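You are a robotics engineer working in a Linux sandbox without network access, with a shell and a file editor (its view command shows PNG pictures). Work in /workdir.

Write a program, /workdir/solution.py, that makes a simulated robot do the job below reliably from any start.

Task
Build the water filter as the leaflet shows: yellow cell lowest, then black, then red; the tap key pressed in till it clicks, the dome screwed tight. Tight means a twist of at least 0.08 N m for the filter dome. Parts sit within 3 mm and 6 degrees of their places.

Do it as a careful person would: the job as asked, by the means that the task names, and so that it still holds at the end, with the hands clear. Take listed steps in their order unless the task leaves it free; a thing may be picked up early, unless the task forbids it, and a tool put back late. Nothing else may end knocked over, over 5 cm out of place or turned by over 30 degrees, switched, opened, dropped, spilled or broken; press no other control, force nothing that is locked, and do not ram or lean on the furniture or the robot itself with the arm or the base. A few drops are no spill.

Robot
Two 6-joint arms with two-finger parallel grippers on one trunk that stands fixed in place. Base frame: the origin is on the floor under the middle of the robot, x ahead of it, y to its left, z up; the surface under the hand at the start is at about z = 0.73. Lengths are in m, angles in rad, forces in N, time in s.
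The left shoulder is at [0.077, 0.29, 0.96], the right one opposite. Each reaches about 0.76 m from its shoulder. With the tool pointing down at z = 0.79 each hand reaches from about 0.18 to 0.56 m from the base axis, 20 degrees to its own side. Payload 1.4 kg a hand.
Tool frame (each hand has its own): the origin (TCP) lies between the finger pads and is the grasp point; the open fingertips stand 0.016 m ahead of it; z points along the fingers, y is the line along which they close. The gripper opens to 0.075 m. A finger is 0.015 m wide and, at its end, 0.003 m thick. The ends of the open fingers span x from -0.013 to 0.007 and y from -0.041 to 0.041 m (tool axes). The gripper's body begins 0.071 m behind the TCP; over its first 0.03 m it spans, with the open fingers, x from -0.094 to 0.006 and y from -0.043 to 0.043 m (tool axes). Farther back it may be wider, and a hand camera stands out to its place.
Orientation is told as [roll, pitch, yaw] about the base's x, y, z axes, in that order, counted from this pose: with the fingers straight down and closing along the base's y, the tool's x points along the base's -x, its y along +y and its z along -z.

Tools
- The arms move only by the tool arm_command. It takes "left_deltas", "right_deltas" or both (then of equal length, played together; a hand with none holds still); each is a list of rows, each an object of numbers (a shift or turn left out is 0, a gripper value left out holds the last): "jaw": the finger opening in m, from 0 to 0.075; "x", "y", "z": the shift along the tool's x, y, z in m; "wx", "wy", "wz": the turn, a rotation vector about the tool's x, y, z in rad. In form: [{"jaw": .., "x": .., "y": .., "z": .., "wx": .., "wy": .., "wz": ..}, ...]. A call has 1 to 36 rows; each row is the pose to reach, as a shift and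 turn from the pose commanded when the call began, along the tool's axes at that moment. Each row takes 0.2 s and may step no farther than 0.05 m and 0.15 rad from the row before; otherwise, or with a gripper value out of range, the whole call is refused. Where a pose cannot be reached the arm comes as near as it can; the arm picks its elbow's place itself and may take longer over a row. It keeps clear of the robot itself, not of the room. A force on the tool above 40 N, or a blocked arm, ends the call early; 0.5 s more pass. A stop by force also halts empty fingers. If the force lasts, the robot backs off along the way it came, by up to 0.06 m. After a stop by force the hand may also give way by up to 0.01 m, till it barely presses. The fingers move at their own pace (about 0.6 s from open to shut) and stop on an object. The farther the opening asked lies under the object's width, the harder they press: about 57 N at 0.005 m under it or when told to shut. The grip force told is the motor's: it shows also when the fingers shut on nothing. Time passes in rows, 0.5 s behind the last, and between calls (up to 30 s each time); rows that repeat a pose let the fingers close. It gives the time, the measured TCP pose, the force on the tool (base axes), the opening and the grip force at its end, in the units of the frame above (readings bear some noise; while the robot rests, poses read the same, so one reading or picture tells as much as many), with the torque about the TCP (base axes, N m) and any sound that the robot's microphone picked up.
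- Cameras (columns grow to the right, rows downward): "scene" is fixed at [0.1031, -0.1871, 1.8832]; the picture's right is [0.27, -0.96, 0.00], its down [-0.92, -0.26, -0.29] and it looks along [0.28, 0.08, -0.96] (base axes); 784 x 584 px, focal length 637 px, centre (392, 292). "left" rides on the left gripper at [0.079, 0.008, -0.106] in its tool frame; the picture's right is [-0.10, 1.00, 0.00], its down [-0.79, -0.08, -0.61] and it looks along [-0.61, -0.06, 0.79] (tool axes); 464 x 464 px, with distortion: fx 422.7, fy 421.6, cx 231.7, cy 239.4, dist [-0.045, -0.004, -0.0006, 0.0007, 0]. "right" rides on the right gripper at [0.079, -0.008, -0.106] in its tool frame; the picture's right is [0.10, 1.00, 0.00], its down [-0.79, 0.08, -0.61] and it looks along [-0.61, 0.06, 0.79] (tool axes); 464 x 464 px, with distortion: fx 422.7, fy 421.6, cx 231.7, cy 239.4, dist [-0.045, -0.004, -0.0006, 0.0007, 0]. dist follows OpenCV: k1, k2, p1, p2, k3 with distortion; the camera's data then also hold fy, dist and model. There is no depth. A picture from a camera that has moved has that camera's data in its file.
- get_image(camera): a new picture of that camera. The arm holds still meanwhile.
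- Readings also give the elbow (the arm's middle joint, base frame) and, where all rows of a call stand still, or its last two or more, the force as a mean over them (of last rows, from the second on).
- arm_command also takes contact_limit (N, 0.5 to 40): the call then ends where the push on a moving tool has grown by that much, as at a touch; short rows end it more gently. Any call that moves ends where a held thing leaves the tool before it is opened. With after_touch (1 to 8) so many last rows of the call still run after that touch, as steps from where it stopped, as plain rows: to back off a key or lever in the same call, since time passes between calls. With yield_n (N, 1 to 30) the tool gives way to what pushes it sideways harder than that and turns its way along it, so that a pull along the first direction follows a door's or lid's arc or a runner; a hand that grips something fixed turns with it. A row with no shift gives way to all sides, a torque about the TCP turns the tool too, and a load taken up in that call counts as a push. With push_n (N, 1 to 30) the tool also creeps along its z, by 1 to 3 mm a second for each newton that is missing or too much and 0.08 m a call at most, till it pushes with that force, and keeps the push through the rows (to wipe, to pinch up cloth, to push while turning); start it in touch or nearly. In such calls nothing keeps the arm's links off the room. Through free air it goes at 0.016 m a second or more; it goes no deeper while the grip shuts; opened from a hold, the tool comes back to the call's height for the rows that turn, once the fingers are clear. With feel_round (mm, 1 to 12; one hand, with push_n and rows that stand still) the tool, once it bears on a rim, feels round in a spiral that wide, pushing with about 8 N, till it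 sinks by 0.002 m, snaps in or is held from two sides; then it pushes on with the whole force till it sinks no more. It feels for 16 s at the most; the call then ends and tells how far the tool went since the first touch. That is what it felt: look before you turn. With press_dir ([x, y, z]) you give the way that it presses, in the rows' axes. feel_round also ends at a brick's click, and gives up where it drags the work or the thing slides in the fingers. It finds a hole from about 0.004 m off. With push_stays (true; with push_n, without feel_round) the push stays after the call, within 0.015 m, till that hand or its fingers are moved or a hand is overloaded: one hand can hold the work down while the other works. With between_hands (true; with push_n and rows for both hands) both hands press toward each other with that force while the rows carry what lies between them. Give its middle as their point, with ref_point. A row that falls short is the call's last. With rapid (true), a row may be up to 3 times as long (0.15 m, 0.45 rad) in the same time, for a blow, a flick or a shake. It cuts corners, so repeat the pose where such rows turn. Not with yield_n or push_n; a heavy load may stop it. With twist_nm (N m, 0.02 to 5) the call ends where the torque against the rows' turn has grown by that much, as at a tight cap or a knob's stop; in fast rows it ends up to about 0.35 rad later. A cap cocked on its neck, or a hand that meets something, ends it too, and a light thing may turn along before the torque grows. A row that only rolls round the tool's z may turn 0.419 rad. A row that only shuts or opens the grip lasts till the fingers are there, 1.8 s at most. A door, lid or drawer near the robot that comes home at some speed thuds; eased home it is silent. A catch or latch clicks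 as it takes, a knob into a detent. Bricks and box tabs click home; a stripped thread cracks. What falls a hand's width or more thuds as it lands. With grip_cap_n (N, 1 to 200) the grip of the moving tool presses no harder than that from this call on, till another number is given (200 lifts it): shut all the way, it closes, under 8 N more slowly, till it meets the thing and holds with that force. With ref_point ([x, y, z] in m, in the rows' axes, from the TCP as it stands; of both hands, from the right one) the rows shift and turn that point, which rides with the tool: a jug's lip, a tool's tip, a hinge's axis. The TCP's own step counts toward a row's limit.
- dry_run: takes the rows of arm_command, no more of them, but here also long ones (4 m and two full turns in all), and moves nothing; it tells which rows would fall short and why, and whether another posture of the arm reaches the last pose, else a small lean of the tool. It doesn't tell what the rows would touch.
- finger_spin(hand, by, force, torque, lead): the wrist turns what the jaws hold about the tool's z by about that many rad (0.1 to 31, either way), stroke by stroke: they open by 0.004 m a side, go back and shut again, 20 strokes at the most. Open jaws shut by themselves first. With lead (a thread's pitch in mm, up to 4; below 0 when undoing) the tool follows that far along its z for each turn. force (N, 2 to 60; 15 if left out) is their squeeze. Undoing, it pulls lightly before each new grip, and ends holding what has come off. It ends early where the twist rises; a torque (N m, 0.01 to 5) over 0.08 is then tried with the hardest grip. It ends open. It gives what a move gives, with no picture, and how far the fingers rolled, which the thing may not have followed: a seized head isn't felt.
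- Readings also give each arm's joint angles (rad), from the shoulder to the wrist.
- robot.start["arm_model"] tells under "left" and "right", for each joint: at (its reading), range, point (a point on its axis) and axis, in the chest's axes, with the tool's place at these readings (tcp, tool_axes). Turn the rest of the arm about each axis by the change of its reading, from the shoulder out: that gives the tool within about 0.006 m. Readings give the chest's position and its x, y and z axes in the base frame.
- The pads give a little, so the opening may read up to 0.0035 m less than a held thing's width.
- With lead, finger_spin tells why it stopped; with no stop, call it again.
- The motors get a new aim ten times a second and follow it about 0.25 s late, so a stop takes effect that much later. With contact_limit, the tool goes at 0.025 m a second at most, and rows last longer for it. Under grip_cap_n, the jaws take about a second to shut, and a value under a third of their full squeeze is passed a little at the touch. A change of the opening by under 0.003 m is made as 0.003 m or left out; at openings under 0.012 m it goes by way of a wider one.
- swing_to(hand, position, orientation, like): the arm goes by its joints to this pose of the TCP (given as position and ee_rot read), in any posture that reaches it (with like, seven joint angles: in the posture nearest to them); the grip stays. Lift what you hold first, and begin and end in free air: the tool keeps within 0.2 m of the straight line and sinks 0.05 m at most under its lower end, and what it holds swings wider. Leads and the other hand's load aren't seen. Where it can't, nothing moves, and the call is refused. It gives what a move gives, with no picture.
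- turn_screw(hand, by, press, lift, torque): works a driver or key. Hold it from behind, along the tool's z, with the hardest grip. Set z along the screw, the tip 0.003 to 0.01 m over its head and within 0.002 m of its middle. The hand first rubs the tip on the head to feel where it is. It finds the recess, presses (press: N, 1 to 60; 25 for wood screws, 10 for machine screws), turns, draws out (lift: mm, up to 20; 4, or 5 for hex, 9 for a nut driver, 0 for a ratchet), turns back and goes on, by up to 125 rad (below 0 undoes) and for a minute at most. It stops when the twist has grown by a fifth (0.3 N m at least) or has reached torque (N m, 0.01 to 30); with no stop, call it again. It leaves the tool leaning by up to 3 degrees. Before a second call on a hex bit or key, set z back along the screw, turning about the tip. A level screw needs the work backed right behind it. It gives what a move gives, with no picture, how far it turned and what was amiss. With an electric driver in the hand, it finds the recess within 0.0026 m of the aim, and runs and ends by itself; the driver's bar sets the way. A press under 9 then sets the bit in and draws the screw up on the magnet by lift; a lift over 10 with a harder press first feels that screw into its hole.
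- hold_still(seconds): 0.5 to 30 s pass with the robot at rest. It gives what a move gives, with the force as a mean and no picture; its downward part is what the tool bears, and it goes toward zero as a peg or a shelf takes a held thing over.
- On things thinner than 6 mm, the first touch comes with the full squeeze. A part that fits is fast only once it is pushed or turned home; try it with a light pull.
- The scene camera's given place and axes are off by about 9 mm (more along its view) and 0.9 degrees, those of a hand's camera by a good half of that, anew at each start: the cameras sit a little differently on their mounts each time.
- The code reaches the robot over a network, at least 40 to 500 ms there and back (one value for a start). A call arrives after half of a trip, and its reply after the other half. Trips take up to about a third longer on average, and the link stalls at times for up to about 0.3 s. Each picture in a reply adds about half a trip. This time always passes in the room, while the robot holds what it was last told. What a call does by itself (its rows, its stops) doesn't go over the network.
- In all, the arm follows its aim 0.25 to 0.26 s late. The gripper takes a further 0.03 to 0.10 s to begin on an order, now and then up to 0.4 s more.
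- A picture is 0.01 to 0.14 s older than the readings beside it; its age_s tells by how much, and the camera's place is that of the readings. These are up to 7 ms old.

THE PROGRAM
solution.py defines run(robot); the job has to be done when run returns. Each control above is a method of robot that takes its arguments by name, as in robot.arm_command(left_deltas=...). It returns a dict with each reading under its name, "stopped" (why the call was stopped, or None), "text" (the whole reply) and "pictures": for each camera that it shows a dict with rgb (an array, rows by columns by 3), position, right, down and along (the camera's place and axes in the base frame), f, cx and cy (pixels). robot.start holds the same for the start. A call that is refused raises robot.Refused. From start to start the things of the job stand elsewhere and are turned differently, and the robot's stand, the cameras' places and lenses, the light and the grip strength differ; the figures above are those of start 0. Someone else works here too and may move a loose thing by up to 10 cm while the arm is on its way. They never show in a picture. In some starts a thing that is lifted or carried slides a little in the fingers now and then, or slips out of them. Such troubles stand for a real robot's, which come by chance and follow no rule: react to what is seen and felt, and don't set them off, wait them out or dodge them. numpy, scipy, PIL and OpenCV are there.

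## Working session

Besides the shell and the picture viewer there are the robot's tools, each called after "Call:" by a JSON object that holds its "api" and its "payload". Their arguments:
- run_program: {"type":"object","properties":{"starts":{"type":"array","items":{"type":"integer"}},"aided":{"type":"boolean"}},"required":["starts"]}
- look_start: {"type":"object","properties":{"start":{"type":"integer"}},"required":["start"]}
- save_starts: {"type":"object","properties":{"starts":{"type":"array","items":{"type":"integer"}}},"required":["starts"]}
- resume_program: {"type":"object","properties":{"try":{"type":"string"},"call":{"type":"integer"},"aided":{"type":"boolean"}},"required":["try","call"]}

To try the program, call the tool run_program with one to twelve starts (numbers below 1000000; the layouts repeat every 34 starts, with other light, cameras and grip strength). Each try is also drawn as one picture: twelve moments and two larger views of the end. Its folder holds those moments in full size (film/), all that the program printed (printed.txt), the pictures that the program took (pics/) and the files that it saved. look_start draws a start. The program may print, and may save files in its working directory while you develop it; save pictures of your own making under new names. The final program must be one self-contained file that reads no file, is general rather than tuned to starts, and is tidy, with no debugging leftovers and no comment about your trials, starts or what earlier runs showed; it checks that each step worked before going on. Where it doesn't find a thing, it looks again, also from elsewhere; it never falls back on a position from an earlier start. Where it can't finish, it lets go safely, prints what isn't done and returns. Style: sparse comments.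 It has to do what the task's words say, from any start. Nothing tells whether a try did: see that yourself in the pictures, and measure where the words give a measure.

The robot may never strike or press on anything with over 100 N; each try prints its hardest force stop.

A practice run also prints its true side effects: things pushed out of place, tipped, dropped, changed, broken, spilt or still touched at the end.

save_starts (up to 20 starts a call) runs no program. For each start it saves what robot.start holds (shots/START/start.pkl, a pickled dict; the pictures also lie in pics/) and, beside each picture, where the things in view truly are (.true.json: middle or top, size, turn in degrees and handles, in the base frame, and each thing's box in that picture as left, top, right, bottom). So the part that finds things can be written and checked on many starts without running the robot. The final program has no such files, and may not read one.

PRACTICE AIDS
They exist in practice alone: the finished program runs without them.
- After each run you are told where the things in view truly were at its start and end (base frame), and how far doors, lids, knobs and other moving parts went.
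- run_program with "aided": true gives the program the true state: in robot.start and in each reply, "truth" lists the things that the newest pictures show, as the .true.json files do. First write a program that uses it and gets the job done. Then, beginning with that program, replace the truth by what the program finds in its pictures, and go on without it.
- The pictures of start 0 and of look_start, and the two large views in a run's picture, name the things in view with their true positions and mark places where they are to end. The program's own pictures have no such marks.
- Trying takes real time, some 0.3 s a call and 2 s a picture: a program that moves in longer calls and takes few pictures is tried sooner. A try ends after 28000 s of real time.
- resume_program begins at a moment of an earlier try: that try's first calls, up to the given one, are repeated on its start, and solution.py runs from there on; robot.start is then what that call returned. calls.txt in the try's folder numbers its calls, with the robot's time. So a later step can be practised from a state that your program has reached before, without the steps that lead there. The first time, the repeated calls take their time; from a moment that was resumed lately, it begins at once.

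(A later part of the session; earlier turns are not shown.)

```bash
cd /workdir; cat dev/p1.py dev/p2.py
```

```text
"""Builds the water filter from its loose parts with two arms, guided by the cameras.

The arms' readings are off by millimetres and degrees, so the program calibrates both arms
against the parts it sees, and measures each held part and its seat again before joining them.
Lengths are in metres and poses are 4x4 matrices; the tables of shapes are in millimetres.
"""
import contextlib
import copy
import itertools
import math

import cv2
import numpy as np
from scipy.sparse.csgraph import dijkstra
from scipy.spatial.distance import cdist
from scipy.spatial.transform import Rotation

MM = 1e-3
X, Y, Z = np.eye(3)
BOARD, TABLE = 0.742, 0.730
FINGERS_DOWN = np.diag([-1.0, 1.0, -1.0])
WIDE = 0.075


class Failed(Exception):
    """A step did not work."""


class Unreachable(Failed):
    """A pose is out of an arm's reach."""

    def __init__(self):
        super().__init__("a pose was out of reach")


class Missing(Failed):
    """A part was not found anywhere."""

    def __init__(self, name):
        super().__init__(f"the {name} was not found")


class Dropped(Failed):
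    """A part slipped out of the fingers."""

    def __init__(self, name, place):
        super().__init__(f"the {name} slipped out of the fingers")
        self.place = place


# ---------------------------------------------------------------- poses

def norm(v):
    return np.linalg.norm(v, axis=-1)


def unit(v):
    return v / (norm(v)[..., None] + 1e-12)


def skew(v):
    return np.array([[0, -v[2], v[1]], [v[2], 0, -v[0]], [-v[1], v[0], 0]])


def turn(w):
    return cv2.Rodrigues(np.asarray(w, float))[0]


def turn_of(R):
    return Rotation.from_matrix(R).as_rotvec()


def turn_onto(a, b):
    """The least turn that takes the direction a to the direction b."""
    axis = np.cross(a, b)
    return turn(unit(axis if norm(axis) > 1e-9 else np.cross(a, X + 0.3 * Y)) * math.atan2(norm(axis), a @ b))


def pose(p=(0, 0, 0), R=np.eye(3)):
    T = np.eye(4)
    T[:3, :3], T[:3, 3] = R, p
    return T


def inverse(T):
    return pose(-T[:3, :3].T @ T[:3, 3], T[:3, :3].T)


def apply(T, points):
    return points @ T[:3, :3].T + T[:3, 3]


def shifted(T, shift):
    return pose(T[:3, 3] + shift, T[:3, :3])


def nudged(T, d):
    return pose(T[:3, 3] + d[:3], turn(d[3:]) @ T[:3, :3])


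def gap(A, B):
    """The shift and turn that take pose B to pose A."""
    return np.r_[A[:3, 3] - B[:3, 3], turn_of(A[:3, :3] @ B[:3, :3].T)]


def lever(r):
    """Carries a small shift and turn over to a point that lies r farther on."""
    L = np.eye(6)
    L[:3, 3:] = -skew(r)
    return L


def both(R):
    return np.kron(np.eye(2), R)


def aim(yaw, pitch):
    """A tool orientation with the fingers leaning by pitch from straight down towards yaw."""
    return turn(Z * yaw) @ turn(-Y * pitch) @ FINGERS_DOWN


def righted(T):
    return pose(T[:3, 3], turn_onto(T[:3, 2], Z) @ T[:3, :3])


def tilt_of(T):
    return math.acos(np.clip(T[2, 2], -1, 1))


# ---------------------------------------------------------------- the arm as it truly is

class Linkage:
    """One arm's kinematics, with the errors between its readings and its true pose."""

    NEUTRAL = np.array([0, 0, math.pi / 2, math.pi / 2, math.pi / 2, 0])
    LOW = np.array([-2.58, -1.53, 0.33, -1.53, 0.04, -2.05])
    HIGH = np.array([3.0, 2.05, 3.05, 1.53, 3.1, 2.05])
    FLEX = np.array([0, 0.8, 0.1, 8.9, 19.8, 0]) * 1e-3
    LASH = np.array([-2.3, -0.3, 0, -0.1, -0.9, -0.5]) * 1e-3
    # joint offsets, shift and tilt of the shoulder, shift and turn of the camera, extra flex
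    USUAL = np.r_[-4, -2, 0, -10, -15, 0, 0, 0, 0, 0, -12, 0, np.zeros(12)] * 1e-3
    SPREAD = np.r_[7, 13, 10, 38, 24, 30, 8, 4, 4, 4, 8, 3, 4.5, 4.5, 4.5, 8, 8, 8,
                   0.01, 0.3, 0.3, 2, 4, 0.01] * 1e-3

    def __init__(self, side):
        self.side = side
        s = self.sign = 1 if side == "left" else -1
        self.axes = np.array([-s * Z, Y, Y, Y, s * X, s * Z])
        self.pivots = np.array([[0.06, 0, 0.919], [0.08, 0, 0.96], [0.08, 0, 1.224], [0.325, 0, 1.284],
                                [0.3645, 0, 1.21], [0.325, 0, 1.1746]]) + 0.3 * s * Y
        self.rest = pose([0.281, 0.3 * s, 1.0437], FINGERS_DOWN)
        self.twists = np.zeros((6, 4, 4))
        for twist, axis, pivot in zip(self.twists, self.axes, self.pivots):
            twist[:3, :3], twist[:3, 3] = skew(axis), -np.cross(axis, pivot)
        self.camera_rest = pose([0.0792, 0.0077 * s, -0.1073],
                                turn(Z * s * 0.0977) @ turn(-Y * 0.659) @ turn(Z * math.pi / 2))
        self.errors = self.USUAL.copy()

    def links(self, q):
        angle = (q - self.NEUTRAL)[..., None, None]
        T = np.eye(4) + np.sin(angle) * self.twists + (1 - np.cos(angle)) * (self.twists @ self.twists)
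        for i in range(1, 6):
            T[..., i, :, :] = T[..., i - 1, :, :] @ T[..., i, :, :]
        return T

    def joint_lines(self, links):
        R = links[..., :3, :3]
        return (R @ self.pivots[..., None])[..., 0] + links[..., :3, 3], (R @ self.axes[..., None])[..., 0]

    def nominal(self, q):
        return self.links(q)[..., 5, :, :] @ self.rest

    def weight(self, q):
        """The torques that the links' weight puts on the joints."""
        links = self.links(q)
        P, A = self.joint_lines(links)
        hand = apply(links[5] @ self.rest, np.array([[-0.044, 0, -0.1562], [-0.039, 0, -0.0912]]))
        centres = np.vstack([(P[1] + P[2]) / 2, (P[2] + P[3]) / 2, P[4], hand])
        borne = np.triu(np.ones((6, 6)))[:, 1:] * [1.3, 0.9, 0.45, 0.4, 0.6] * 9.81
        moment = borne @ centres - borne.sum(1)[:, None] * P
        return A[:, 1] * moment[:, 0] - A[:, 0] * moment[:, 1]

    def slip(self, weight, way):
        return self.errors[:6] + (self.FLEX + self.errors[18:]) * weight + self.LASH * way

    def shoulder(self):
        R = turn(self.errors[9:12])
        return pose(self.errors[6:9] + self.pivots[0] - R @ self.pivots[0], R)

    def mount(self):
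        return nudged(self.camera_rest, self.errors[12:18])

    def tool(self, q, way=0):
        return self.shoulder() @ self.nominal(q + self.slip(self.weight(q), way))

    def camera(self, q, way, weight):
        """The camera's true pose and how each of the errors moves it."""
        links = self.shoulder() @ self.links(q + self.slip(weight, way))
        P, A = self.joint_lines(links)
        tool = links[5] @ self.rest
        T = tool @ self.mount()
        joints = np.vstack([np.cross(A, T[:3, 3] - P).T, A.T])
        return T, np.hstack([joints, lever(T[:3, 3] - P[0]), both(tool[:3, :3]), joints * weight])

    def solve_nominal(self, T):
        x, z = T[:3, 0], T[:3, 2]
        wrist = T[:3, 3] - 0.1663 * z - 0.044 * x - [0.06, 0.3 * self.sign, 0.96]
        azimuth = math.atan2(wrist[1], wrist[0])
        c, s = math.cos(azimuth), math.sin(azimuth)
        lean = math.atan2(c * z[0] + s * z[1], -z[2])
        out = math.hypot(wrist[0], wrist[1]) - 0.02 - 0.074 * math.sin(lean)
        up = wrist[2] + 0.074 * math.cos(lean)
        upper, fore = 0.264, math.hypot(0.245, 0.06)
        bend = (out * out + up * up - upper * upper - fore * fore) / (2 * upper * fore)
        if abs(bend) >= 1:
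            return None
        bend = math.acos(bend)
        q2 = math.atan2(out, up) - math.atan2(fore * math.sin(bend), upper + fore * math.cos(bend))
        q3 = bend + math.atan2(0.06, 0.245)
        q5 = math.pi / 2 + self.sign * math.asin(np.clip(c * z[1] - s * z[0], -1, 1))
        ahead = np.array([c * math.cos(lean), s * math.cos(lean), math.sin(lean)])
        q6 = math.atan2(-ahead @ T[:3, 1], -ahead @ x) * self.sign
        return np.array([-self.sign * azimuth, q2, q3, math.pi - lean - q2 - q3, q5, q6])

    def solve(self, T, margin=0.03):
        """The readings at which the tool truly has the pose T, or None if it is out of reach."""
        q = self.solve_nominal(inverse(self.shoulder()) @ T)
        if q is None:
            return None
        q = q - self.slip(self.weight(q - self.errors[:6]), 0)
        return q if self.leeway(q) > margin else None

    def leeway(self, q):
        return min((q - self.LOW).min(), (self.HIGH - q).min())


# ---------------------------------------------------------------- shapes

COLOURS = ("white", "glass", "blue", "yellow", "red", "black")


class Shape:
    """A part as upright tubes (colour, inner and outer radius, bottom, top, x, y) and its visible edges.

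    rims are circles (radius, height, x), sides are cones (radius and height of both ends, x)
    whose outline shows, lines are chains of corners, and cap is a rounded top (radius, base, height).
    """

    def __init__(self, tubes, rims=(), sides=(), lines=(), cap=()):
        def table(rows, width):
            return np.array([list(row) + [0] * (width - len(row)) for row in rows], float).reshape(-1, width) * MM

        self.colours = np.array([COLOURS.index(tube[0]) for tube in tubes], int)
        self.tubes = table([tube[1:] for tube in tubes], 6)
        self.opaque = self.tubes[self.colours != COLOURS.index("glass")]
        self.rims, self.sides, self.cap = table(rims, 3), table(sides, 5), np.array(cap) * MM
        self.lines = [(a, b) for chain in lines for a, b in itertools.pairwise(np.array(chain) * MM)]
        self.hull = np.array([[x + r * math.cos(a), y + r * math.sin(a), z] for _, r, low, high, x, y in self.tubes
                              for z in (low, high) for a in np.linspace(0, 2 * math.pi, 16 if r < 0.04 else 32, False)])
        self.hull = self.hull.reshape(-1, 3)
        self.corners = self.hull[np.unique(np.round(self.hull / 0.012), axis=0, return_index=True)[1]]
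        self.height = self.tubes[:, 3].max(initial=0)
        self.radius = norm(self.hull[:, :2]).max(initial=0)
        self.girth = self.tubes[:, 1].max(initial=0)
        self.middle = Z * self.height / 2

    def edges(self, eye, spacing):
        """Points on the edges seen from eye, and the edges' directions there."""
        points, ways = [], []

        def line(a, b):
            n = int(np.clip(norm(np.cross(b - a, unit(a - eye))) / spacing, 1, 30))
            points.append(a + (b - a) * (np.arange(n)[:, None] + 0.5) / n)
            ways.append(np.tile(unit(b - a), (n, 1)))

        for r, z, x in self.rims:
            n = int(np.clip(2 * math.pi * r / spacing, 12, 110))
            c = np.exp(2j * math.pi * np.arange(n) / n)
            points.append(np.c_[x + r * c.real, r * c.imag, np.full(n, z)])
            ways.append(np.c_[-c.imag, c.real, np.zeros(n)])
        for r0, z0, r1, z1, x in self.sides:
            level = complex(eye[0] - x, eye[1])
            cos = (r0 + (r1 - r0) * (eye[2] - z0) / (z1 - z0)) / (abs(level) + 1e-9)
            for sign in (-1, 1) if abs(cos) < 0.97 else ():
                c = level / abs(level) * complex(cos, sign * math.sqrt(1 - cos * cos))
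                line(np.array([x + r0 * c.real, r0 * c.imag, z0]), np.array([x + r1 * c.real, r1 * c.imag, z1]))
        for a, b in self.lines:
            line(a, b)
        if len(self.cap):
            r, z, h = self.cap
            scale = np.array([r, r, h])
            e = (eye - Z * z) / scale
            c = np.exp(2j * math.pi * np.linspace(0, 1, int(np.clip(2 * math.pi * r / spacing, 12, 110)), False))
            u, v = turn_onto(Z, unit(e))[:, :2].T
            circle = e / (e @ e) + math.sqrt(max(1 - 1 / (e @ e), 0)) * (np.outer(c.real, u) + np.outer(c.imag, v))
            points.append((circle * scale + Z * z)[circle[:, 2] > 0])
            ways.append(unit(np.cross(e, circle) * scale)[circle[:, 2] > 0])
        return np.vstack(points), np.vstack(ways)

    def distance(self, points):
        inner, outer, low, high, x, y = self.tubes.T
        r = np.hypot(points[..., :1] - x, points[..., 1:2] - y)
        across = np.maximum(r - outer, np.where(inner > 0, inner - r, -1))
        along = np.maximum(points[..., 2:] - high, low - points[..., 2:])
        return np.where((across > 0) & (along > 0), np.hypot(across, along), np.maximum(across, along)).min(-1)


def entries(tubes, eye, rays, shrink=0.0):
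    """At which multiple of each ray it first enters each tube; infinite for a miss."""
    inner, outer, low, high, x, y = tubes.T
    dx, dy, dz = rays.T[..., None] + 1e-12
    flat = dx * dx + dy * dy
    nearest = ((x - eye[0]) * dx + (y - eye[1]) * dy) / flat
    passing = (x - eye[0]) ** 2 + (y - eye[1]) ** 2 - nearest * nearest * flat
    within = np.sqrt(np.maximum((outer - shrink) ** 2 - passing, 0) / flat)
    hollow = np.sqrt(np.maximum(np.where(inner > 0, inner + shrink, 0) ** 2 - passing, 0) / flat)
    a, b = (low + shrink - eye[2]) / dz, (high - shrink - eye[2]) / dz
    first = np.maximum(np.maximum(np.minimum(a, b), nearest - within), 0)
    first = np.where(abs(first - nearest) < hollow, nearest + hollow, first)
    return np.where(first < np.minimum(np.maximum(a, b), nearest + within), first, np.inf)


def unhidden(points, eye, screens):
    """Which points show from eye past the screens, which are pairs of a shape and its pose."""
    ok = np.ones(len(points), bool)
    for shape, T in screens:
        ok &= entries(shape.opaque, (eye - T[:3, 3]) @ T[:3, :3], (points - eye) @ T[:3, :3], 0.3 * MM).min(1) > 1
    return ok


def cell(colour):
    return Shape([(colour, 0, 15, 0, 20), (colour, 0, 16.5, 1.5, 18.5)],
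                 [(16.5, 1.25), (16.5, 18.5), (14.75, 19.9)], [(16.45, 2, 16.45, 18)])


def paddle(x):
    half = [(12.7, 20.2), (15.05, 35.8), (14.1, 38.6), (11.25, 39.8)]
    return [(x, -y, z) for y, z in half] + [(x, y, z) for y, z in half[::-1]]


CELLS = ("yellow", "black", "red")
SHAPES = {
    "tank": Shape(
        [("white", 0, 74, 0, 18), ("white", 0, 70, 18, 22), ("glass", 66.5, 70, 22, 125),
         ("white", 7.05, 12.1, 36, 57.5, -100), ("white", 0, 7, 36, 50, -82), ("white", 0, 7, 36, 50, -73)],
        [(74.2, 0.5), (74.2, 18), (70, 22), (28.1, 25.5), (70, 125), (66.5, 124.6),
         (7.05, 57.4, -100), (12.1, 57.7, -100), (12.1, 36.3, -100)],
        [(70, 25, 70, 122), (12.1, 38, 12.1, 55, -100)]),
    "key": Shape(
        [("blue", 0, 6.6, 0, 16), ("blue", 0, 10.5, 16, 20), ("blue", 0, 4, 30, 39, 0, -10.8),
         ("blue", 0, 4, 30, 39, 0, 10.8)] + [("blue", 0, 4, 20, 40, 0, y) for y in (-8, -4, 0, 4, 8)],
        [(6.5, 0.5), (10.4, 16.05), (10.4, 20.1)], [(6.85, 1, 6.85, 15)], [paddle(-3.8), paddle(3.8)]),
    "case": Shape(
        [("white", 0, 27.3, 0, 21), ("white", 0, 7, 21, 47)],
        [(27.2, 20.7), (27.35, 1.3), (7.1, 45.9)], [(7, 23, 7, 44), (27.3, 3, 27.3, 19)]),
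    "deck": Shape(
        [("white", 21, 66, 0, 8), ("white", 21, 75.2, 8, 12.8), ("white", 71.1, 75.2, 8, 20.5),
         ("white", 21, 25, 8, 26.5)],
        [(75.2, 20.7), (71.1, 19), (75.2, 8), (71.2, 12.8), (25, 12.9), (21, 26.1), (25, 26.4)]),
    "sleeve": Shape(
        [("white", 17.3, 24.6, 52.4, 65), ("glass", 17.3, 20.6, 0, 52.4)],
        [(24.5, 64.9), (24.5, 52.4), (17.2, 63.7), (20.75, 2.8)], [(20.45, 4, 20.45, 50), (24.5, 54, 24.5, 64)]),
< truncated lines 363-404 >
....colour, self.shown = T, edges, colour, shown
        self.evidence, self.doubt = evidence, doubt
        self.quality = (edges + colour) / 2


class Shot:
    """A picture prepared for finding shapes in it, taken by a camera with the pose self.camera."""

    PAD, BINS = 170, 8

    def __init__(self, picture, camera):
        self.camera = camera
        self.focal = np.array([picture["f"], picture.get("fy", picture["f"])])
        self.centre = np.array([picture["cx"], picture["cy"]])
        self.dist = picture.get("dist", np.zeros(5))
        rgb = cv2.GaussianBlur(picture["rgb"].astype(np.float32), (0, 0), 0.8)
        self.size = np.array(rgb.shape[1::-1])
        self.masked = np.zeros(rgb.shape[:2], np.uint8)
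        self.screens = []
        light = cv2.GaussianBlur(rgb.mean(2), (0, 0), 2)[..., None] + 12
        mixed = rgb @ np.array([[0.33, 0.33, 0.33], [0.9, 0, -0.9], [-0.45, 0.9, -0.45]], np.float32).T
        self.slope = [cv2.Sobel(mixed, -1, 1 - i, i) / 8 / light for i in (0, 1)]
        self.tones = np.log(cv2.GaussianBlur(rgb, (0, 0), 0.6) + 3)
        r, g, b = np.moveaxis(self.tones, 2, 0)
        warm, level = r - b, g - np.percentile(g, 80)
        plain = ramp(warm, -0.65, -0.4) * ramp(r - g, 0.6, 0.4)
        self.colours = np.array([
            plain * ramp(warm - 0.15 * level, 0.42, 0.22) * ramp(level, -1.0, -0.6),
            plain * ramp(warm, 0.4, 0.15) * ramp(level, -1.3, -0.9),
            ramp(warm, -0.3, -0.6),
            ramp(g - b, 0.42, 0.65) * ramp(r - g, 0.5, 0.35),
            ramp(r - g, 0.45, 0.7),
            plain * ramp(warm, 0.55, 0.25) * ramp(level, -0.35, -0.75)], np.float32)
        self.cache = {}

    def pixels(self, points):
        local = (points - self.camera[:3, 3]) @ self.camera[:3, :3]
        x, y = np.moveaxis(local[..., :2] / np.maximum(local[..., 2:], 0.005), -1, 0)
        k1, k2, p1, p2 = self.dist[:4]
        r2 = np.minimum(x * x + y * y, 2)
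        radial = 1 + k1 * r2 + k2 * r2 * r2
        bent = [x * radial + 2 * p1 * x * y + p2 * (r2 + 2 * x * x),
                y * radial + p1 * (r2 + 2 * y * y) + 2 * p2 * x * y]
        return np.stack(bent, -1) * self.focal + self.centre

    def depth(self, points):
        return (points - self.camera[:3, 3]) @ self.camera[:3, 2]

    def in_picture(self, pixels, border=3):
        return ((pixels > border) & (pixels < self.size - 1 - border)).all(-1)

    def unmasked(self, pixels):
        ok = self.in_picture(pixels)
        ok[ok] = self.masked[pixels[ok, 1].astype(int), pixels[ok, 0].astype(int)] == 0
        return ok

    def mask(self, points, margin):
        outline = cv2.convexHull(np.clip(self.pixels(points), -3000, 3000).astype(np.int32))
        cv2.fillConvexPoly(self.masked, outline, 1)
        cv2.polylines(self.masked, [outline], True, 1, 2 * margin)
        self.cache.clear()

    def mask_balls(self, centres, radii):
        for pixel, depth, radius in zip(self.pixels(centres), self.depth(centres), radii):
            if depth > radius and self.in_picture(pixel, -300):
                cv2.circle(self.masked, pixel.astype(int).tolist(), int(radius * self.focal[0] / depth) + 2, 1, -1)
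        self.cache.clear()

    def mask_fingers(self, tool, opening, own=True):
        for piece in (FINGER_TIP, FINGER_ROOT):
            for corners in on_fingers(piece, opening):
                self.mask(apply(tool, corners * MM), 4)
        if own:
            self.mask(apply(tool, RACK), 4)

    def mask_edges(self, shape, T):
        _, pixels, _, ok = self.outline(shape, T)
        for pixel in pixels[ok & self.in_picture(pixels)]:
            cv2.circle(self.masked, pixel.round().astype(int).tolist(), 3, 1, -1)
        self.cache.clear()

    def unscreened(self, points, own):
        """Which points no other part hides."""
        screens = [(shape, T) for shape, T in self.screens if shape is not own]
        return (self.depth(points) > 0.02) & unhidden(points, self.camera[:3, 3], screens)

    def outline(self, shape, T):
        """The shape's edge points that should show, with their pixels and the edges' normals."""
        eye = (self.camera[:3, 3] - T[:3, 3]) @ T[:3, :3]
        spacing = norm(eye - shape.middle) / self.focal[0] * (3 if self.focal[0] > 500 else 5)
        points, ways = shape.edges(eye, spacing)
        free = entries(shape.opaque, eye, points - eye, 0.7 * MM).min(1, initial=np.inf) > 1
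        points, ways = apply(T, points[free]), ways[free] @ T[:3, :3].T
        pixels = self.pixels(points)
        along = unit(self.pixels(points + 1e-4 * ways) - pixels)
        return points, pixels, np.c_[-along[:, 1], along[:, 0]], self.unscreened(points, shape)

    def in_view(self, shape, T):
        """The share of the shape's edges that should show."""
        _, pixels, _, ok = self.outline(shape, T)
        return (ok & self.unmasked(pixels)).mean()

    def patches(self, shape, T):
        """Pixels on and just around the shape, the colour to look at there, and its weight for or against."""
        eye = (self.camera[:3, 3] - T[:3, 3]) @ T[:3, :3]
        ahead = unit(shape.middle - eye)
        across = turn_onto(Z, ahead)[:, :2]
        flat = ((shape.hull - eye) @ across) / np.maximum((shape.hull - eye) @ ahead, 0.02)[:, None]
        low, high, n = flat.min(0), flat.max(0), 22
        grid = np.stack(np.meshgrid(*np.linspace(low - 0.12 * (high - low), high + 0.12 * (high - low), n).T), -1)
        rays = ahead + grid.reshape(-1, 2) @ across.T
        hits = entries(shape.tubes, eye, rays)
        hit = np.isfinite(hits.min(1))
        colour = np.where(hit, shape.colours[(hits + (shape.colours == COLOURS.index("glass"))).argmin(1)], -1)
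        points = apply(T, eye + rays * np.where(hit, hits.min(1), norm(shape.middle - eye))[:, None])
        pixels, colours, weights = [], [], []
        at, ok = self.pixels(points), self.unscreened(points, shape)
        for c in np.unique(colour[hit]):
            inside = colour == c
            near = cv2.dilate(inside.reshape(n, n).astype(np.uint8), np.ones((5, 5))).ravel() > 0
            around = near & ~hit if c < 2 else near & ~inside
            for chosen, weight in ((inside, 1.0), (around, -0.5 if c < 2 else -1.0)):
                pixels.append(at[chosen & ok])
                colours.append(np.full((chosen & ok).sum(), c))
                weights.append(np.full((chosen & ok).sum(), weight * (0.5 if c == 1 else 1) / max(chosen.sum(), 4)))
        weights = np.concatenate(weights)
        return np.vstack(pixels), np.concatenate(colours), weights / (abs(weights).sum() + 1e-9)

    def maps(self, slack):
        """For each edge direction and colour, how much speaks for it within slack pixels."""
        if slack not in self.cache:
            gx, gy = self.slope
            xx, yy, xy = (gx * gx).sum(2), (gy * gy).sum(2), (gx * gy).sum(2)
            strength, angle = np.sqrt(xx + yy), np.arctan2(2 * xy, xx - yy)
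            kernel = cv2.getStructuringElement(cv2.MORPH_ELLIPSE, (2 * slack - 1,) * 2)
            aligned = (ramp(np.cos(angle - 2 * math.pi * i / self.BINS), 0.2, 0.85) for i in range(self.BINS))
            edges = [cv2.GaussianBlur(cv2.dilate(ramp(strength * share, 0.012, 0.05), kernel), (0, 0), 0.5 * slack)
                     for share in aligned]
            layers = itertools.chain((edges[i] - 0.5 * edges[i - self.BINS // 2] - 0.25 for i in range(self.BINS)),
                                     (cv2.GaussianBlur(colour, (0, 0), 0.6 * slack) - 0.5 for colour in self.colours))
            self.cache[slack] = np.array([np.pad((127 * layer).round().astype(np.int8) * (self.masked == 0), self.PAD)
                                          for layer in layers])
        return self.cache[slack]

    def slide(self, shape, T, reach, slack):
        """The best shift of the shape's image within reach pixels, and its score."""
        _, pixels, normals, ok = self.outline(shape, T)
        bins = np.round(np.arctan2(normals[ok, 1], normals[ok, 0]) * self.BINS / math.pi).astype(int) % self.BINS
        pixels, weights = pixels[ok], np.full(len(bins), 1 / max(len(ok), 1))
        if len(shape.tubes):
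            at, colours, votes = self.patches(shape, T)
            pixels, bins, weights = np.vstack([pixels, at]), np.r_[bins, colours + self.BINS], np.r_[weights, votes]
        step = max(1, round(0.7 * slack))
        reach = math.ceil(min(reach, 76) / step) * step
        shifts = np.arange(-reach, reach + 1, step)
        maps, total = self.maps(slack), np.zeros((len(shifts),) * 2, np.float32)
        ok = self.in_picture(pixels, -80)
        for (u, v), c, w in zip(np.round(pixels[ok]).astype(int) + self.PAD, bins[ok], weights[ok].astype(np.float32)):
            total += w * maps[c, v - reach:v + reach + 1:step, u - reach:u + reach + 1:step]
        row, column = np.unravel_index(total.argmax(), total.shape)
        return np.array([shifts[column], shifts[row]]), total[row, column]

    def sensitivity(self, points, normals, origin):
        """How far each point's image moves along its normal for a small shift and turn about origin."""
        local = (points - self.camera[:3, 3]) @ self.camera[:3, :3]
        g = np.c_[normals, -(normals * local[:, :2]).sum(1) / local[:, 2]] * self.focal[0] / local[:, 2:]
        g = g @ self.camera[:3, :3].T
        return np.c_[g, np.cross(points - origin, g)]

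    def image_doubt(self, shape, T, doubt):
        J = self.sensitivity(np.tile(apply(T, shape.middle), (2, 1)), np.eye(2), T[:3, 3])
        return J, J @ doubt @ J.T + 0.01 * np.eye(2)

    def moved_by(self, shape, T, shift, doubt):
        """The likeliest pose at which the shape's image lies shifted by so many pixels."""
        goal = self.pixels(apply(T, shape.middle)) + shift
        for _ in range(3):
            J, spread = self.image_doubt(shape, T, doubt)
            T = nudged(T, doubt @ J.T @ np.linalg.solve(spread, goal - self.pixels(apply(T, shape.middle))))
        return T

    def nearest_edges(self, pixels, normals, reach):
        """For each point, how far along its normal the likeliest edge lies, and how distinct it is."""
        offsets = np.arange(-reach - 1, reach + 1.1, 0.5)
        gx, gy = (sample(s, pixels[:, None] + offsets[:, None] * normals[:, None]) for s in self.slope)
        nx, ny = normals.T[..., None, None]
        edge = np.maximum(norm(gx * nx + gy * ny) - norm(gx * ny - gy * nx), 0)
        peaks = (edge[:, 1:-1] >= edge[:, :-2]) & (edge[:, 1:-1] > edge[:, 2:])
        appeal = peaks * np.sqrt(edge[:, 1:-1]) * np.exp(-0.7 * (offsets[1:-1] / reach) ** 2)
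        i, j = np.arange(len(pixels)), appeal.argmax(1) + 1
        a, b, c = edge[i, j - 1], edge[i, j], edge[i, j + 1]
        fine = np.clip(0.25 * (a - c) / (a - 2 * b + c - 1e-9), -0.25, 0.25)
        return offsets[j] + fine, ramp(b, 0.008, 0.04) * (appeal.max(1) > 0)

    def polish(self, shape, T, expected, doubt, reaches=(3, 2, 2)):
        """Fits the shape's edges, beginning at the pose T."""
        prior = np.linalg.inv(doubt + 1e-10 * np.eye(6))
        for reach in reaches:
            points, pixels, normals, ok = self.outline(shape, T)
            ok &= self.unmasked(pixels)
            if ok.sum() < 10:
                return Match(T)
            miss, distinct = self.nearest_edges(pixels[ok], normals[ok], reach)
            J = self.sensitivity(points[ok], normals[ok], T[:3, 3])
            step, astray = np.zeros(6), gap(T, expected)
            for scale in (reach, reach / 2, reach / 3, max(reach / 4, 0.5)):
                w = distinct / (1 + ((miss - J @ step) / scale) ** 2) * min(6, 300 / ok.sum())
                H = J.T @ (J * w[:, None])
                step = np.linalg.solve(H + prior, J.T @ (w * miss) - prior @ astray)
            T, miss = nudged(T, step), miss - J @ step
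        edges = colour = (distinct * ramp(abs(miss), 1.8, 0.8)).mean()
        if len(shape.tubes):
            at, colours, votes = self.patches(shape, T)
            seen = self.unmasked(at)
            found = self.colours[colours[seen], at[seen, 1].round().astype(int), at[seen, 0].round().astype(int)]
            colour = votes[seen] @ found / (votes[seen].clip(0).sum() + 1e-3)
        evidence = np.linalg.qr(np.c_[J, -miss] * np.sqrt(w)[:, None], mode="r")[:6]
        return Match(T, edges, colour, ok.mean(), evidence, np.linalg.inv(H + prior))

    def changes(self, before, shape):
        """The places that have taken on one of the shape's colours since an earlier shot of the same camera."""
        change = self.tones - before.tones
        changed = (abs(change - np.median(change, (0, 1))).max(2) > 0.2) & (self.masked + before.masked == 0)
        heat, places = cv2.GaussianBlur(changed * self.colours[shape.colours].max(0), (0, 0), 5), []
        while heat.max() > 0.12 and len(places) < 12:
            pixel = cv2.minMaxLoc(heat)[3]
            cv2.circle(heat, pixel, 40, 0, -1)
            ray = self.camera[:3, :3] @ np.r_[(pixel - self.centre) / self.focal, 1]
            places.append(self.camera[:3, 3] + ray * (BOARD + 0.02 - self.camera[2, 3]) / ray[2])
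        return places

    def shows(self, colour, pixel, reach, size):
        (u0, v0), (u1, v1) = np.maximum([pixel - reach - size, pixel + reach + size], 0).astype(int)
        return self.colours[colour, v0:v1, u0:u1].sum() > 0.2 * size * size

    def find(self, shape, guesses, doubt, keep=3, allowed=lambda T, leniency: True):
        """The best fit of the shape near any of the guessed poses, each as uncertain as doubt."""
        tried = []
        for T in guesses:
            middle = apply(T, shape.middle)
            if self.depth(middle) < 0.05:
                continue
            size = max(shape.radius, 0.01) * self.focal[0] / self.depth(middle)
            reach = 3 * math.sqrt(np.linalg.eigvalsh(self.image_doubt(shape, T, doubt)[1])[1]) + 2
            if not self.in_picture(self.pixels(middle), -min(reach + size / 2, 110)):
                continue
            if len(set(shape.colours)) == 1 and not self.shows(shape.colours[0], self.pixels(middle), reach, size):
                continue
            slack = 1 if size < 25 or self.focal[0] > 500 or reach < 6 else 2 if size < 50 or reach < 15 else 4
            tried.append((*self.slide(shape, T, reach, slack), slack, T))
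        matches = [Match(None)]
        for shift, _, slack, expected in sorted(tried, key=lambda t: -t[1]):
            T = self.moved_by(shape, expected, shift, doubt)
            if not allowed(T, 0.012):
                continue
            T = self.moved_by(shape, T, self.slide(shape, T, 3 * slack, slack)[0], doubt)
            match = self.polish(shape, T, expected, doubt, (2 * slack + 1, slack + 2, 3, 2, 2))
            matches.append(match if allowed(match.pose, 0.007) else Match(None))
            if len(matches) > keep:
                break
        return max(matches, key=lambda m: m.quality * min(1, 0.4 + m.shown))
```

```bash
cd /workdir; cat dev/p3.py
```

```text
# ---------------------------------------------------------------- what is where

def doubt_of(across, up, tilt, spin):
    return np.diag(np.array([across, across, up, tilt, tilt, spin]) ** 2)


STANDING = doubt_of(0.02, 0.0002, 0.002, 0.001)
ANYHOW = doubt_of(0.02, 0.005, 0.2, 0.2)
LYING_KEY = turn(Y * 1.885)
LEDGES = {"tank": (22, 120), "deck": (12.8, 15), "ring": (0, 80), "lid": (13, 13)}  # for a small part, for a wide one


def resting(shape, spot, R=np.eye(3), floor=BOARD):
    """The pose of a part turned by R that has its middle over spot and rests on the floor."""
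    p = np.r_[spot[:2], 0] - R @ shape.middle
    return pose([p[0], p[1], floor - (shape.hull @ R[2]).min()], R)


class Thing:
    """A part for as long as it stays at one place; with a base, that place is expected relative to the base."""

    def __init__(self, name, T, doubt, base=None):
        self.name, self.shape, self.base = name, SHAPES[name], base
        self.pose, self.assumed = T, inverse(base.pose) @ T if base else T
        self.spread = self.doubt = doubt
        self.close_looks = 0

    @property
    def middle(self):
        return apply(self.pose, self.shape.middle)


class View:
    """The posture at which a picture was taken, and what was found in it."""

    def __init__(self, arm=None, q=None, way=None):
        self.arm, self.q, self.way = arm, q, way
        self.weight = arm.weight(q) if arm else None
        self.sightings = []


class World:
    """Estimates the places of the parts together with the errors of both arms and of the scene camera."""

    JOINT_NOISE = np.array([0.7, 0.7, 0.7, 1.2, 1.2, 1.2]) * 1e-3
    SCENE_SPREAD = np.array([0.01, 0.01, 0.015, 0.016, 0.016, 0.016])
    FIT_NOISE = np.array([0.2 * MM] * 3 + [0.003] * 3)

    def __init__(self, arms, scene):
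        self.arms, self.scene, self.scene_errors = arms, scene, np.zeros(6)
        self.things, self.views, self.slots = {}, [], {}
        self.middle, self.middle_known = np.array([0.43, 0.0]), False
        self.adjust()

    def camera(self, view):
        """A view's camera pose, the unknowns it depends on, how it does, and its own noise."""
        if view.arm is None:
            return nudged(self.scene, self.scene_errors), self.slots["scene"], np.eye(6), np.zeros((6, 6))
        T, J = view.arm.camera(view.q, view.way, view.weight)
        return T, self.slots[view.arm], J, J[:, :6] * self.JOINT_NOISE

    def note(self, view, camera, thing, match):
        """Records a match; thing is None for the hand's own fingers."""
        E = np.c_[match.evidence[:, :6] @ both(camera[:3, :3]), match.evidence[:, 6]]
        view.sightings.append((thing, inverse(camera) @ match.pose, E))
        if view not in self.views:
            self.views.append(view)
            del self.views[24:-40]

    def add_view(self, view, H, b):
        camera, slot, J, noise = self.camera(view)
        rows = np.zeros((len(view.sightings), 6, len(b) + 1))
        shared, own = np.zeros((len(rows) * 6, 6)), np.eye(len(rows) * 6)
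        for k, (thing, relative, E) in enumerate(view.sightings):
            T = thing.pose if thing else camera @ inverse(view.arm.mount())
            rows[k, :, -1] = r = E[:, :6] @ gap(inverse(camera) @ T, relative) + E[:, 6]
            by_thing = E[:, :6] @ both(camera[:3, :3].T)
            by_camera = -by_thing @ lever(T[:3, 3] - camera[:3, 3])
            block = slice(6 * k, 6 * k + 6)
            if thing:
                rows[k][:, self.slots[thing]] = by_thing
                rows[k][:, slot] = by_camera @ J
                shared[block] = by_camera @ noise
            else:
                rows[k][:, slot[12:18]] = by_camera @ J[:, 12:18]
            size_doubt = 0.001 + 0.1 * MM / thing.shape.girth if thing else 0
            by_size = by_thing[:, :3] @ (T[:3, 3] - camera[:3, 3]) * size_doubt
            alone = np.eye(6) + (by_thing * self.FIT_NOISE ** 2) @ by_thing.T + np.outer(by_size, by_size)
            surprise = r @ np.linalg.solve(alone + shared[block] @ shared[block].T, r)
            own[block, block] = alone * (1 + surprise / 8) * (1 if thing else 4)
        rows = np.linalg.solve(np.linalg.cholesky(own + shared @ shared.T), rows.reshape(len(own), -1))
        used = np.flatnonzero(rows[:, :-1].any(0))
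        H[np.ix_(used, used)] += rows[:, used].T @ rows[:, used]
        b[used] += rows[:, used].T @ rows[:, -1]

    def add_expectation(self, thing, H, b):
        slot, J, expected = self.slots[thing], np.eye(6), thing.assumed
        if thing.base:
            expected = thing.base.pose @ expected
            slot, J = np.r_[slot, self.slots[thing.base]], np.c_[J, -lever((expected - thing.base.pose)[:3, 3])]
        firmness = J.T @ np.linalg.inv(thing.spread)
        H[np.ix_(slot, slot)] += firmness @ J
        b[slot] += firmness @ gap(thing.pose, expected)

    def adjust(self, rounds=6):
        things = [thing for view in self.views for thing, _, _ in view.sightings if thing]
        things += [thing for thing in self.things.values() if thing.base]
        things = list(dict.fromkeys(things + [thing.base for thing in things if thing.base]))
        sizes = [len(arm.errors) for arm in self.arms] + [6] * (1 + len(things))
        ends = np.cumsum(sizes)
        self.slots = {key: np.arange(end - size, end)
                      for key, size, end in zip([*self.arms, "scene", *things], sizes, ends)}
        for _ in range(rounds):
            H, b = np.zeros((ends[-1], ends[-1])), np.zeros(ends[-1])
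            priors = [(arm.SPREAD, arm.errors - arm.USUAL) for arm in self.arms]
            priors.append((self.SCENE_SPREAD, self.scene_errors))
            for slot, (spread, astray) in zip(self.slots.values(), priors):
                H[slot, slot], b[slot] = 1 / spread ** 2, astray / spread ** 2
            for thing in things:
                self.add_expectation(thing, H, b)
            for view in self.views:
                self.add_view(view, H, b)
            self.doubt = np.linalg.inv(H)
            step = -self.doubt @ b
            for arm in self.arms:
                arm.errors = arm.errors + step[self.slots[arm]]
            self.scene_errors = self.scene_errors + step[self.slots["scene"]]
            for thing in things:
                slot = self.slots[thing]
                thing.pose, thing.doubt = nudged(thing.pose, step[slot]), self.doubt[np.ix_(slot, slot)]
            if step @ H @ step < 0.3:
                break

    def seeming_doubt(self, view, T, thing=None):
        """How uncertain a pose is as seen from a view: by the camera's errors and by the thing's own."""
        camera, slot, J, noise = self.camera(view)
        L = -lever(T[:3, 3] - camera[:3, 3])
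        J, extra = L @ J, L @ noise @ noise.T @ L.T + np.diag(self.FIT_NOISE ** 2)
        if thing in self.slots:
            J, slot = np.c_[J, np.eye(6)], np.r_[slot, self.slots[thing]]
        elif thing:
            extra = extra + thing.doubt
        return J @ self.doubt[np.ix_(slot, slot)] @ J.T + extra

    def finger_sightings(self, arm):
        return sum(thing is None for view in self.views if view.arm is arm for thing, _, _ in view.sightings)

    def see_fingers(self, shot, view, opening):
        mount = view.arm.mount()
        tool = shot.camera @ inverse(mount)
        slot = self.slots[view.arm][12:18]
        L = both(tool[:3, :3]) @ lever(-mount[:3, 3])
        doubt = L @ self.doubt[np.ix_(slot, slot)] @ L.T + np.diag(self.FIT_NOISE ** 2) * 4
        depths = (-2, -1, 0, 1, 2) if doubt[:3, :3].trace() > (3 * MM) ** 2 else (0,)
        match = shot.find(Shape([], lines=on_fingers(FINGER_OUTLINE, opening)),
                          [shifted(tool, shot.camera[:3, 2] * 4 * MM * d) for d in depths], doubt)
        if match.edges > 0.45:
            self.note(view, shot.camera, None, match)
            self.adjust()
            shot.camera = self.camera(view)[0]
        return match

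    def screen(self, shot):
        shot.screens = [(thing.shape, thing.pose) for thing in self.things.values()]

    def recognise(self, shot, view, thing, by_outline=False):
        """Looks for a known thing where it is expected; by its outline alone if it may have its background's colour."""
        doubt = self.seeming_doubt(view, thing.pose, thing) * 2
        match = shot.find(thing.shape, [thing.pose], doubt)
        if convincing(match) or by_outline and match.shown > 0.25 and match.edges > 0.72:
            self.note(view, shot.camera, thing, match)
            thing.close_looks += view.arm is not None
            return match
        return None

    def recognise_all(self, shot, view, skip=()):
        """Refines the camera's pose and the things' places by all that the picture shows."""
        matches = {}
        self.screen(shot)
        for thing in sorted(self.things.values(), key=lambda t: -t.shape.girth):
            if thing.name not in skip and (match := self.recognise(shot, view, thing)):
                matches[thing.name] = match
                moved = norm(shot.pixels(apply(match.pose, thing.shape.middle)) - shot.pixels(thing.middle))
                if moved > 4 or view.arm and thing.name in ("tank", "deck"):
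                    self.refresh(shot, view)
        self.refresh(shot, view)
        return matches

    def refresh(self, shot, view):
        self.adjust()
        shot.camera = self.camera(view)[0]
        self.screen(shot)

    def spots(self, near=None, within=0.0):
        """Places at which to look for a part: all over the work top, or around a point."""
        grid = np.array(list(itertools.product(np.arange(0.19, 0.82, 0.06), np.arange(-0.6, 0.62, 0.06))))
        if near is not None:
            grid = grid - grid[len(grid) // 2] + near[:2]
            grid = grid[norm(grid - near[:2]) < within + 0.03]
        return [np.r_[spot, self.floor(spot)] for spot in grid if self.on_top(spot)]

    def on_top(self, spot):
        ahead, aside = spot[:2] - self.middle
        return not self.middle_known or -0.26 < ahead < 0.28 and -0.56 < aside < 0.49

    def floor(self, spot, radius=0.0):
        """The height of the lowest floor within the radius of a spot."""
        ahead, aside = spot[:2] - self.middle
        return TABLE if self.middle_known and max(abs(ahead + 0.02) - 0.19, abs(aside) - 0.44) > -radius else BOARD

    def ledges(self, name, near):
        """Places on and in the wide parts around a point onto which a part may have fallen."""
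        return [apply(thing.pose, 0.035 * way + Z * LEDGES[thing.name][name in LEDGES] * MM)
                for thing in self.things.values() for way in (X, Y, -X, -Y)
                if thing.name in LEDGES and norm((thing.middle - near)[:2]) < 0.18]

    def overlapped(self, name, T):
        """The other parts that stand where a part with the pose T would."""
        middle = apply(T, SHAPES[name].middle)
        return [other for other in self.things.values() if other.name != name
                and norm((middle - other.middle)[:2]) < SHAPES[name].girth + other.shape.girth - 0.008]

    def vacant(self, name, T):
        """Whether a place is free, but for unconfirmed small parts that may be mere details of this one."""
        return not any(other.close_looks or other.base or other.shape.girth > SHAPES[name].girth / 2
                       for other in self.overlapped(name, T))

    def possible(self, name, T, leniency):
        """Whether a part can have the pose T without sinking into the floor or another part, or posing as one."""
        shape = SHAPES[name]
        points, middle = apply(T, np.vstack([shape.hull, shape.middle])), apply(T, shape.middle)
        return points[:, 2].min() > self.floor(middle, shape.radius + 0.015) - leniency and all(
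            norm((middle - other.middle)[:2]) > 0.01
            and other.shape.distance(apply(inverse(other.pose), points)).min() > -leniency
            for other in self.things.values() if other.name != name and norm(middle - other.middle) < 0.2)

    def seek(self, shot, view, name, spots, anyhow=False):
        """The best match for a part on one of the spots, lying as it usually does or anyhow."""
        shape = SHAPES[name]
        ahead = shot.camera[:3, 3] + shot.camera[:3, 2] * min(1, 1.3 * (shot.camera[2, 3] - BOARD))
        doubt = self.seeming_doubt(view, pose(ahead)) + (ANYHOW if anyhow else usual_spread(name))
        guesses = [resting(shape, spot, R, spot[2]) for R in attitudes(name, anyhow) for spot in spots]
        if anyhow:
            return shot.find(shape, guesses, doubt, 70, lambda T, leniency: self.possible(name, T, leniency))
        return shot.find(shape, guesses, doubt, 6, lambda T, _: self.vacant(name, T))

    def search(self, shot, view, name, place):
        """The best match for a part around a place, and whether it lies otherwise than usual."""
        self.screen(shot)
        spots = self.spots(place, 0.08)
        usual = self.seek(shot, view, name, spots)
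        if plain(usual) and usual.edges > 0.75:
            return usual, False
        for other in self.things.values():
            if other.name != name:
                shot.mask_edges(other.shape, other.pose)
        odd = self.seek(shot, view, name, spots + self.ledges(name, place), anyhow=True)
        return (odd, True) if odd.quality > usual.quality + 0.08 or not convincing(usual) else (usual, False)

    def adopt(self, shot, view, name, match, anyhow=False):
        T = match.pose if anyhow else settled(name, match.pose, self.floor(match.pose[:3, 3]))
        for other in self.overlapped(name, T) if self.vacant(name, T) else ():
            del self.things[other.name]
        thing = self.things[name] = Thing(name, T, ANYHOW if anyhow else usual_spread(name))
        self.note(view, shot.camera, thing, match)
        self.refresh(shot, view)
        if name == "tank" and not self.middle_known:
            self.middle, self.middle_known = thing.pose[:2, 3].copy(), True

    def discover(self, shot, view):
        """Finds the missing parts that the picture shows plainly, the widest and plainest first."""
        self.screen(shot)
        matches = {name: self.seek(shot, view, name, self.spots()) for name in SHAPES if name not in self.things}
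        for name in sorted(matches, key=lambda n: -matches[n].quality - 4 * SHAPES[n].girth):
            if plain(matches[name]) and plain(match := self.seek(shot, view, name, self.spots())):
                self.adopt(shot, view, name, match)


def usual_spread(name):
    return STANDING + doubt_of(0, 0, 0, {"key": 0.2, "tank": 0.05}.get(name, 0))


def attitudes(name, anyhow):
    """Orientations in which to look for a part."""
    if not anyhow or name == "tank":
        return [turn(Z * a * math.pi / 8) @ LYING_KEY for a in range(16)] if name == "key" else [np.eye(3)]
    return [turn(Z * yaw) @ turn(Y * tilt) @ turn(Z * roll)
            for tilt in np.arange(5 if name in CELLS else 9) * math.pi / 8
            for yaw in np.linspace(0, 2 * math.pi, max(1, round(16 * math.sin(tilt))), False)
            for roll in np.linspace(0, math.pi, 6 if name == "key" else 1, False)]


def settled(name, T, floor=BOARD):
    """The pose in which a part usually rests that is nearest to T."""
    R = turn(Z * math.atan2(T[1, 2], T[0, 2])) @ LYING_KEY if name == "key" else righted(T)[:3, :3]
    return resting(SHAPES[name], apply(T, SHAPES[name].middle), R, floor)


def convincing(match):
    return match.shown > 0.25 and match.edges > 0.5 and match.colour > 0.16 and match.quality > 0.45


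def plain(match):
    return match.shown > 0.5 and match.edges > 0.58 and match.colour > 0.2 and match.quality > 0.52
```

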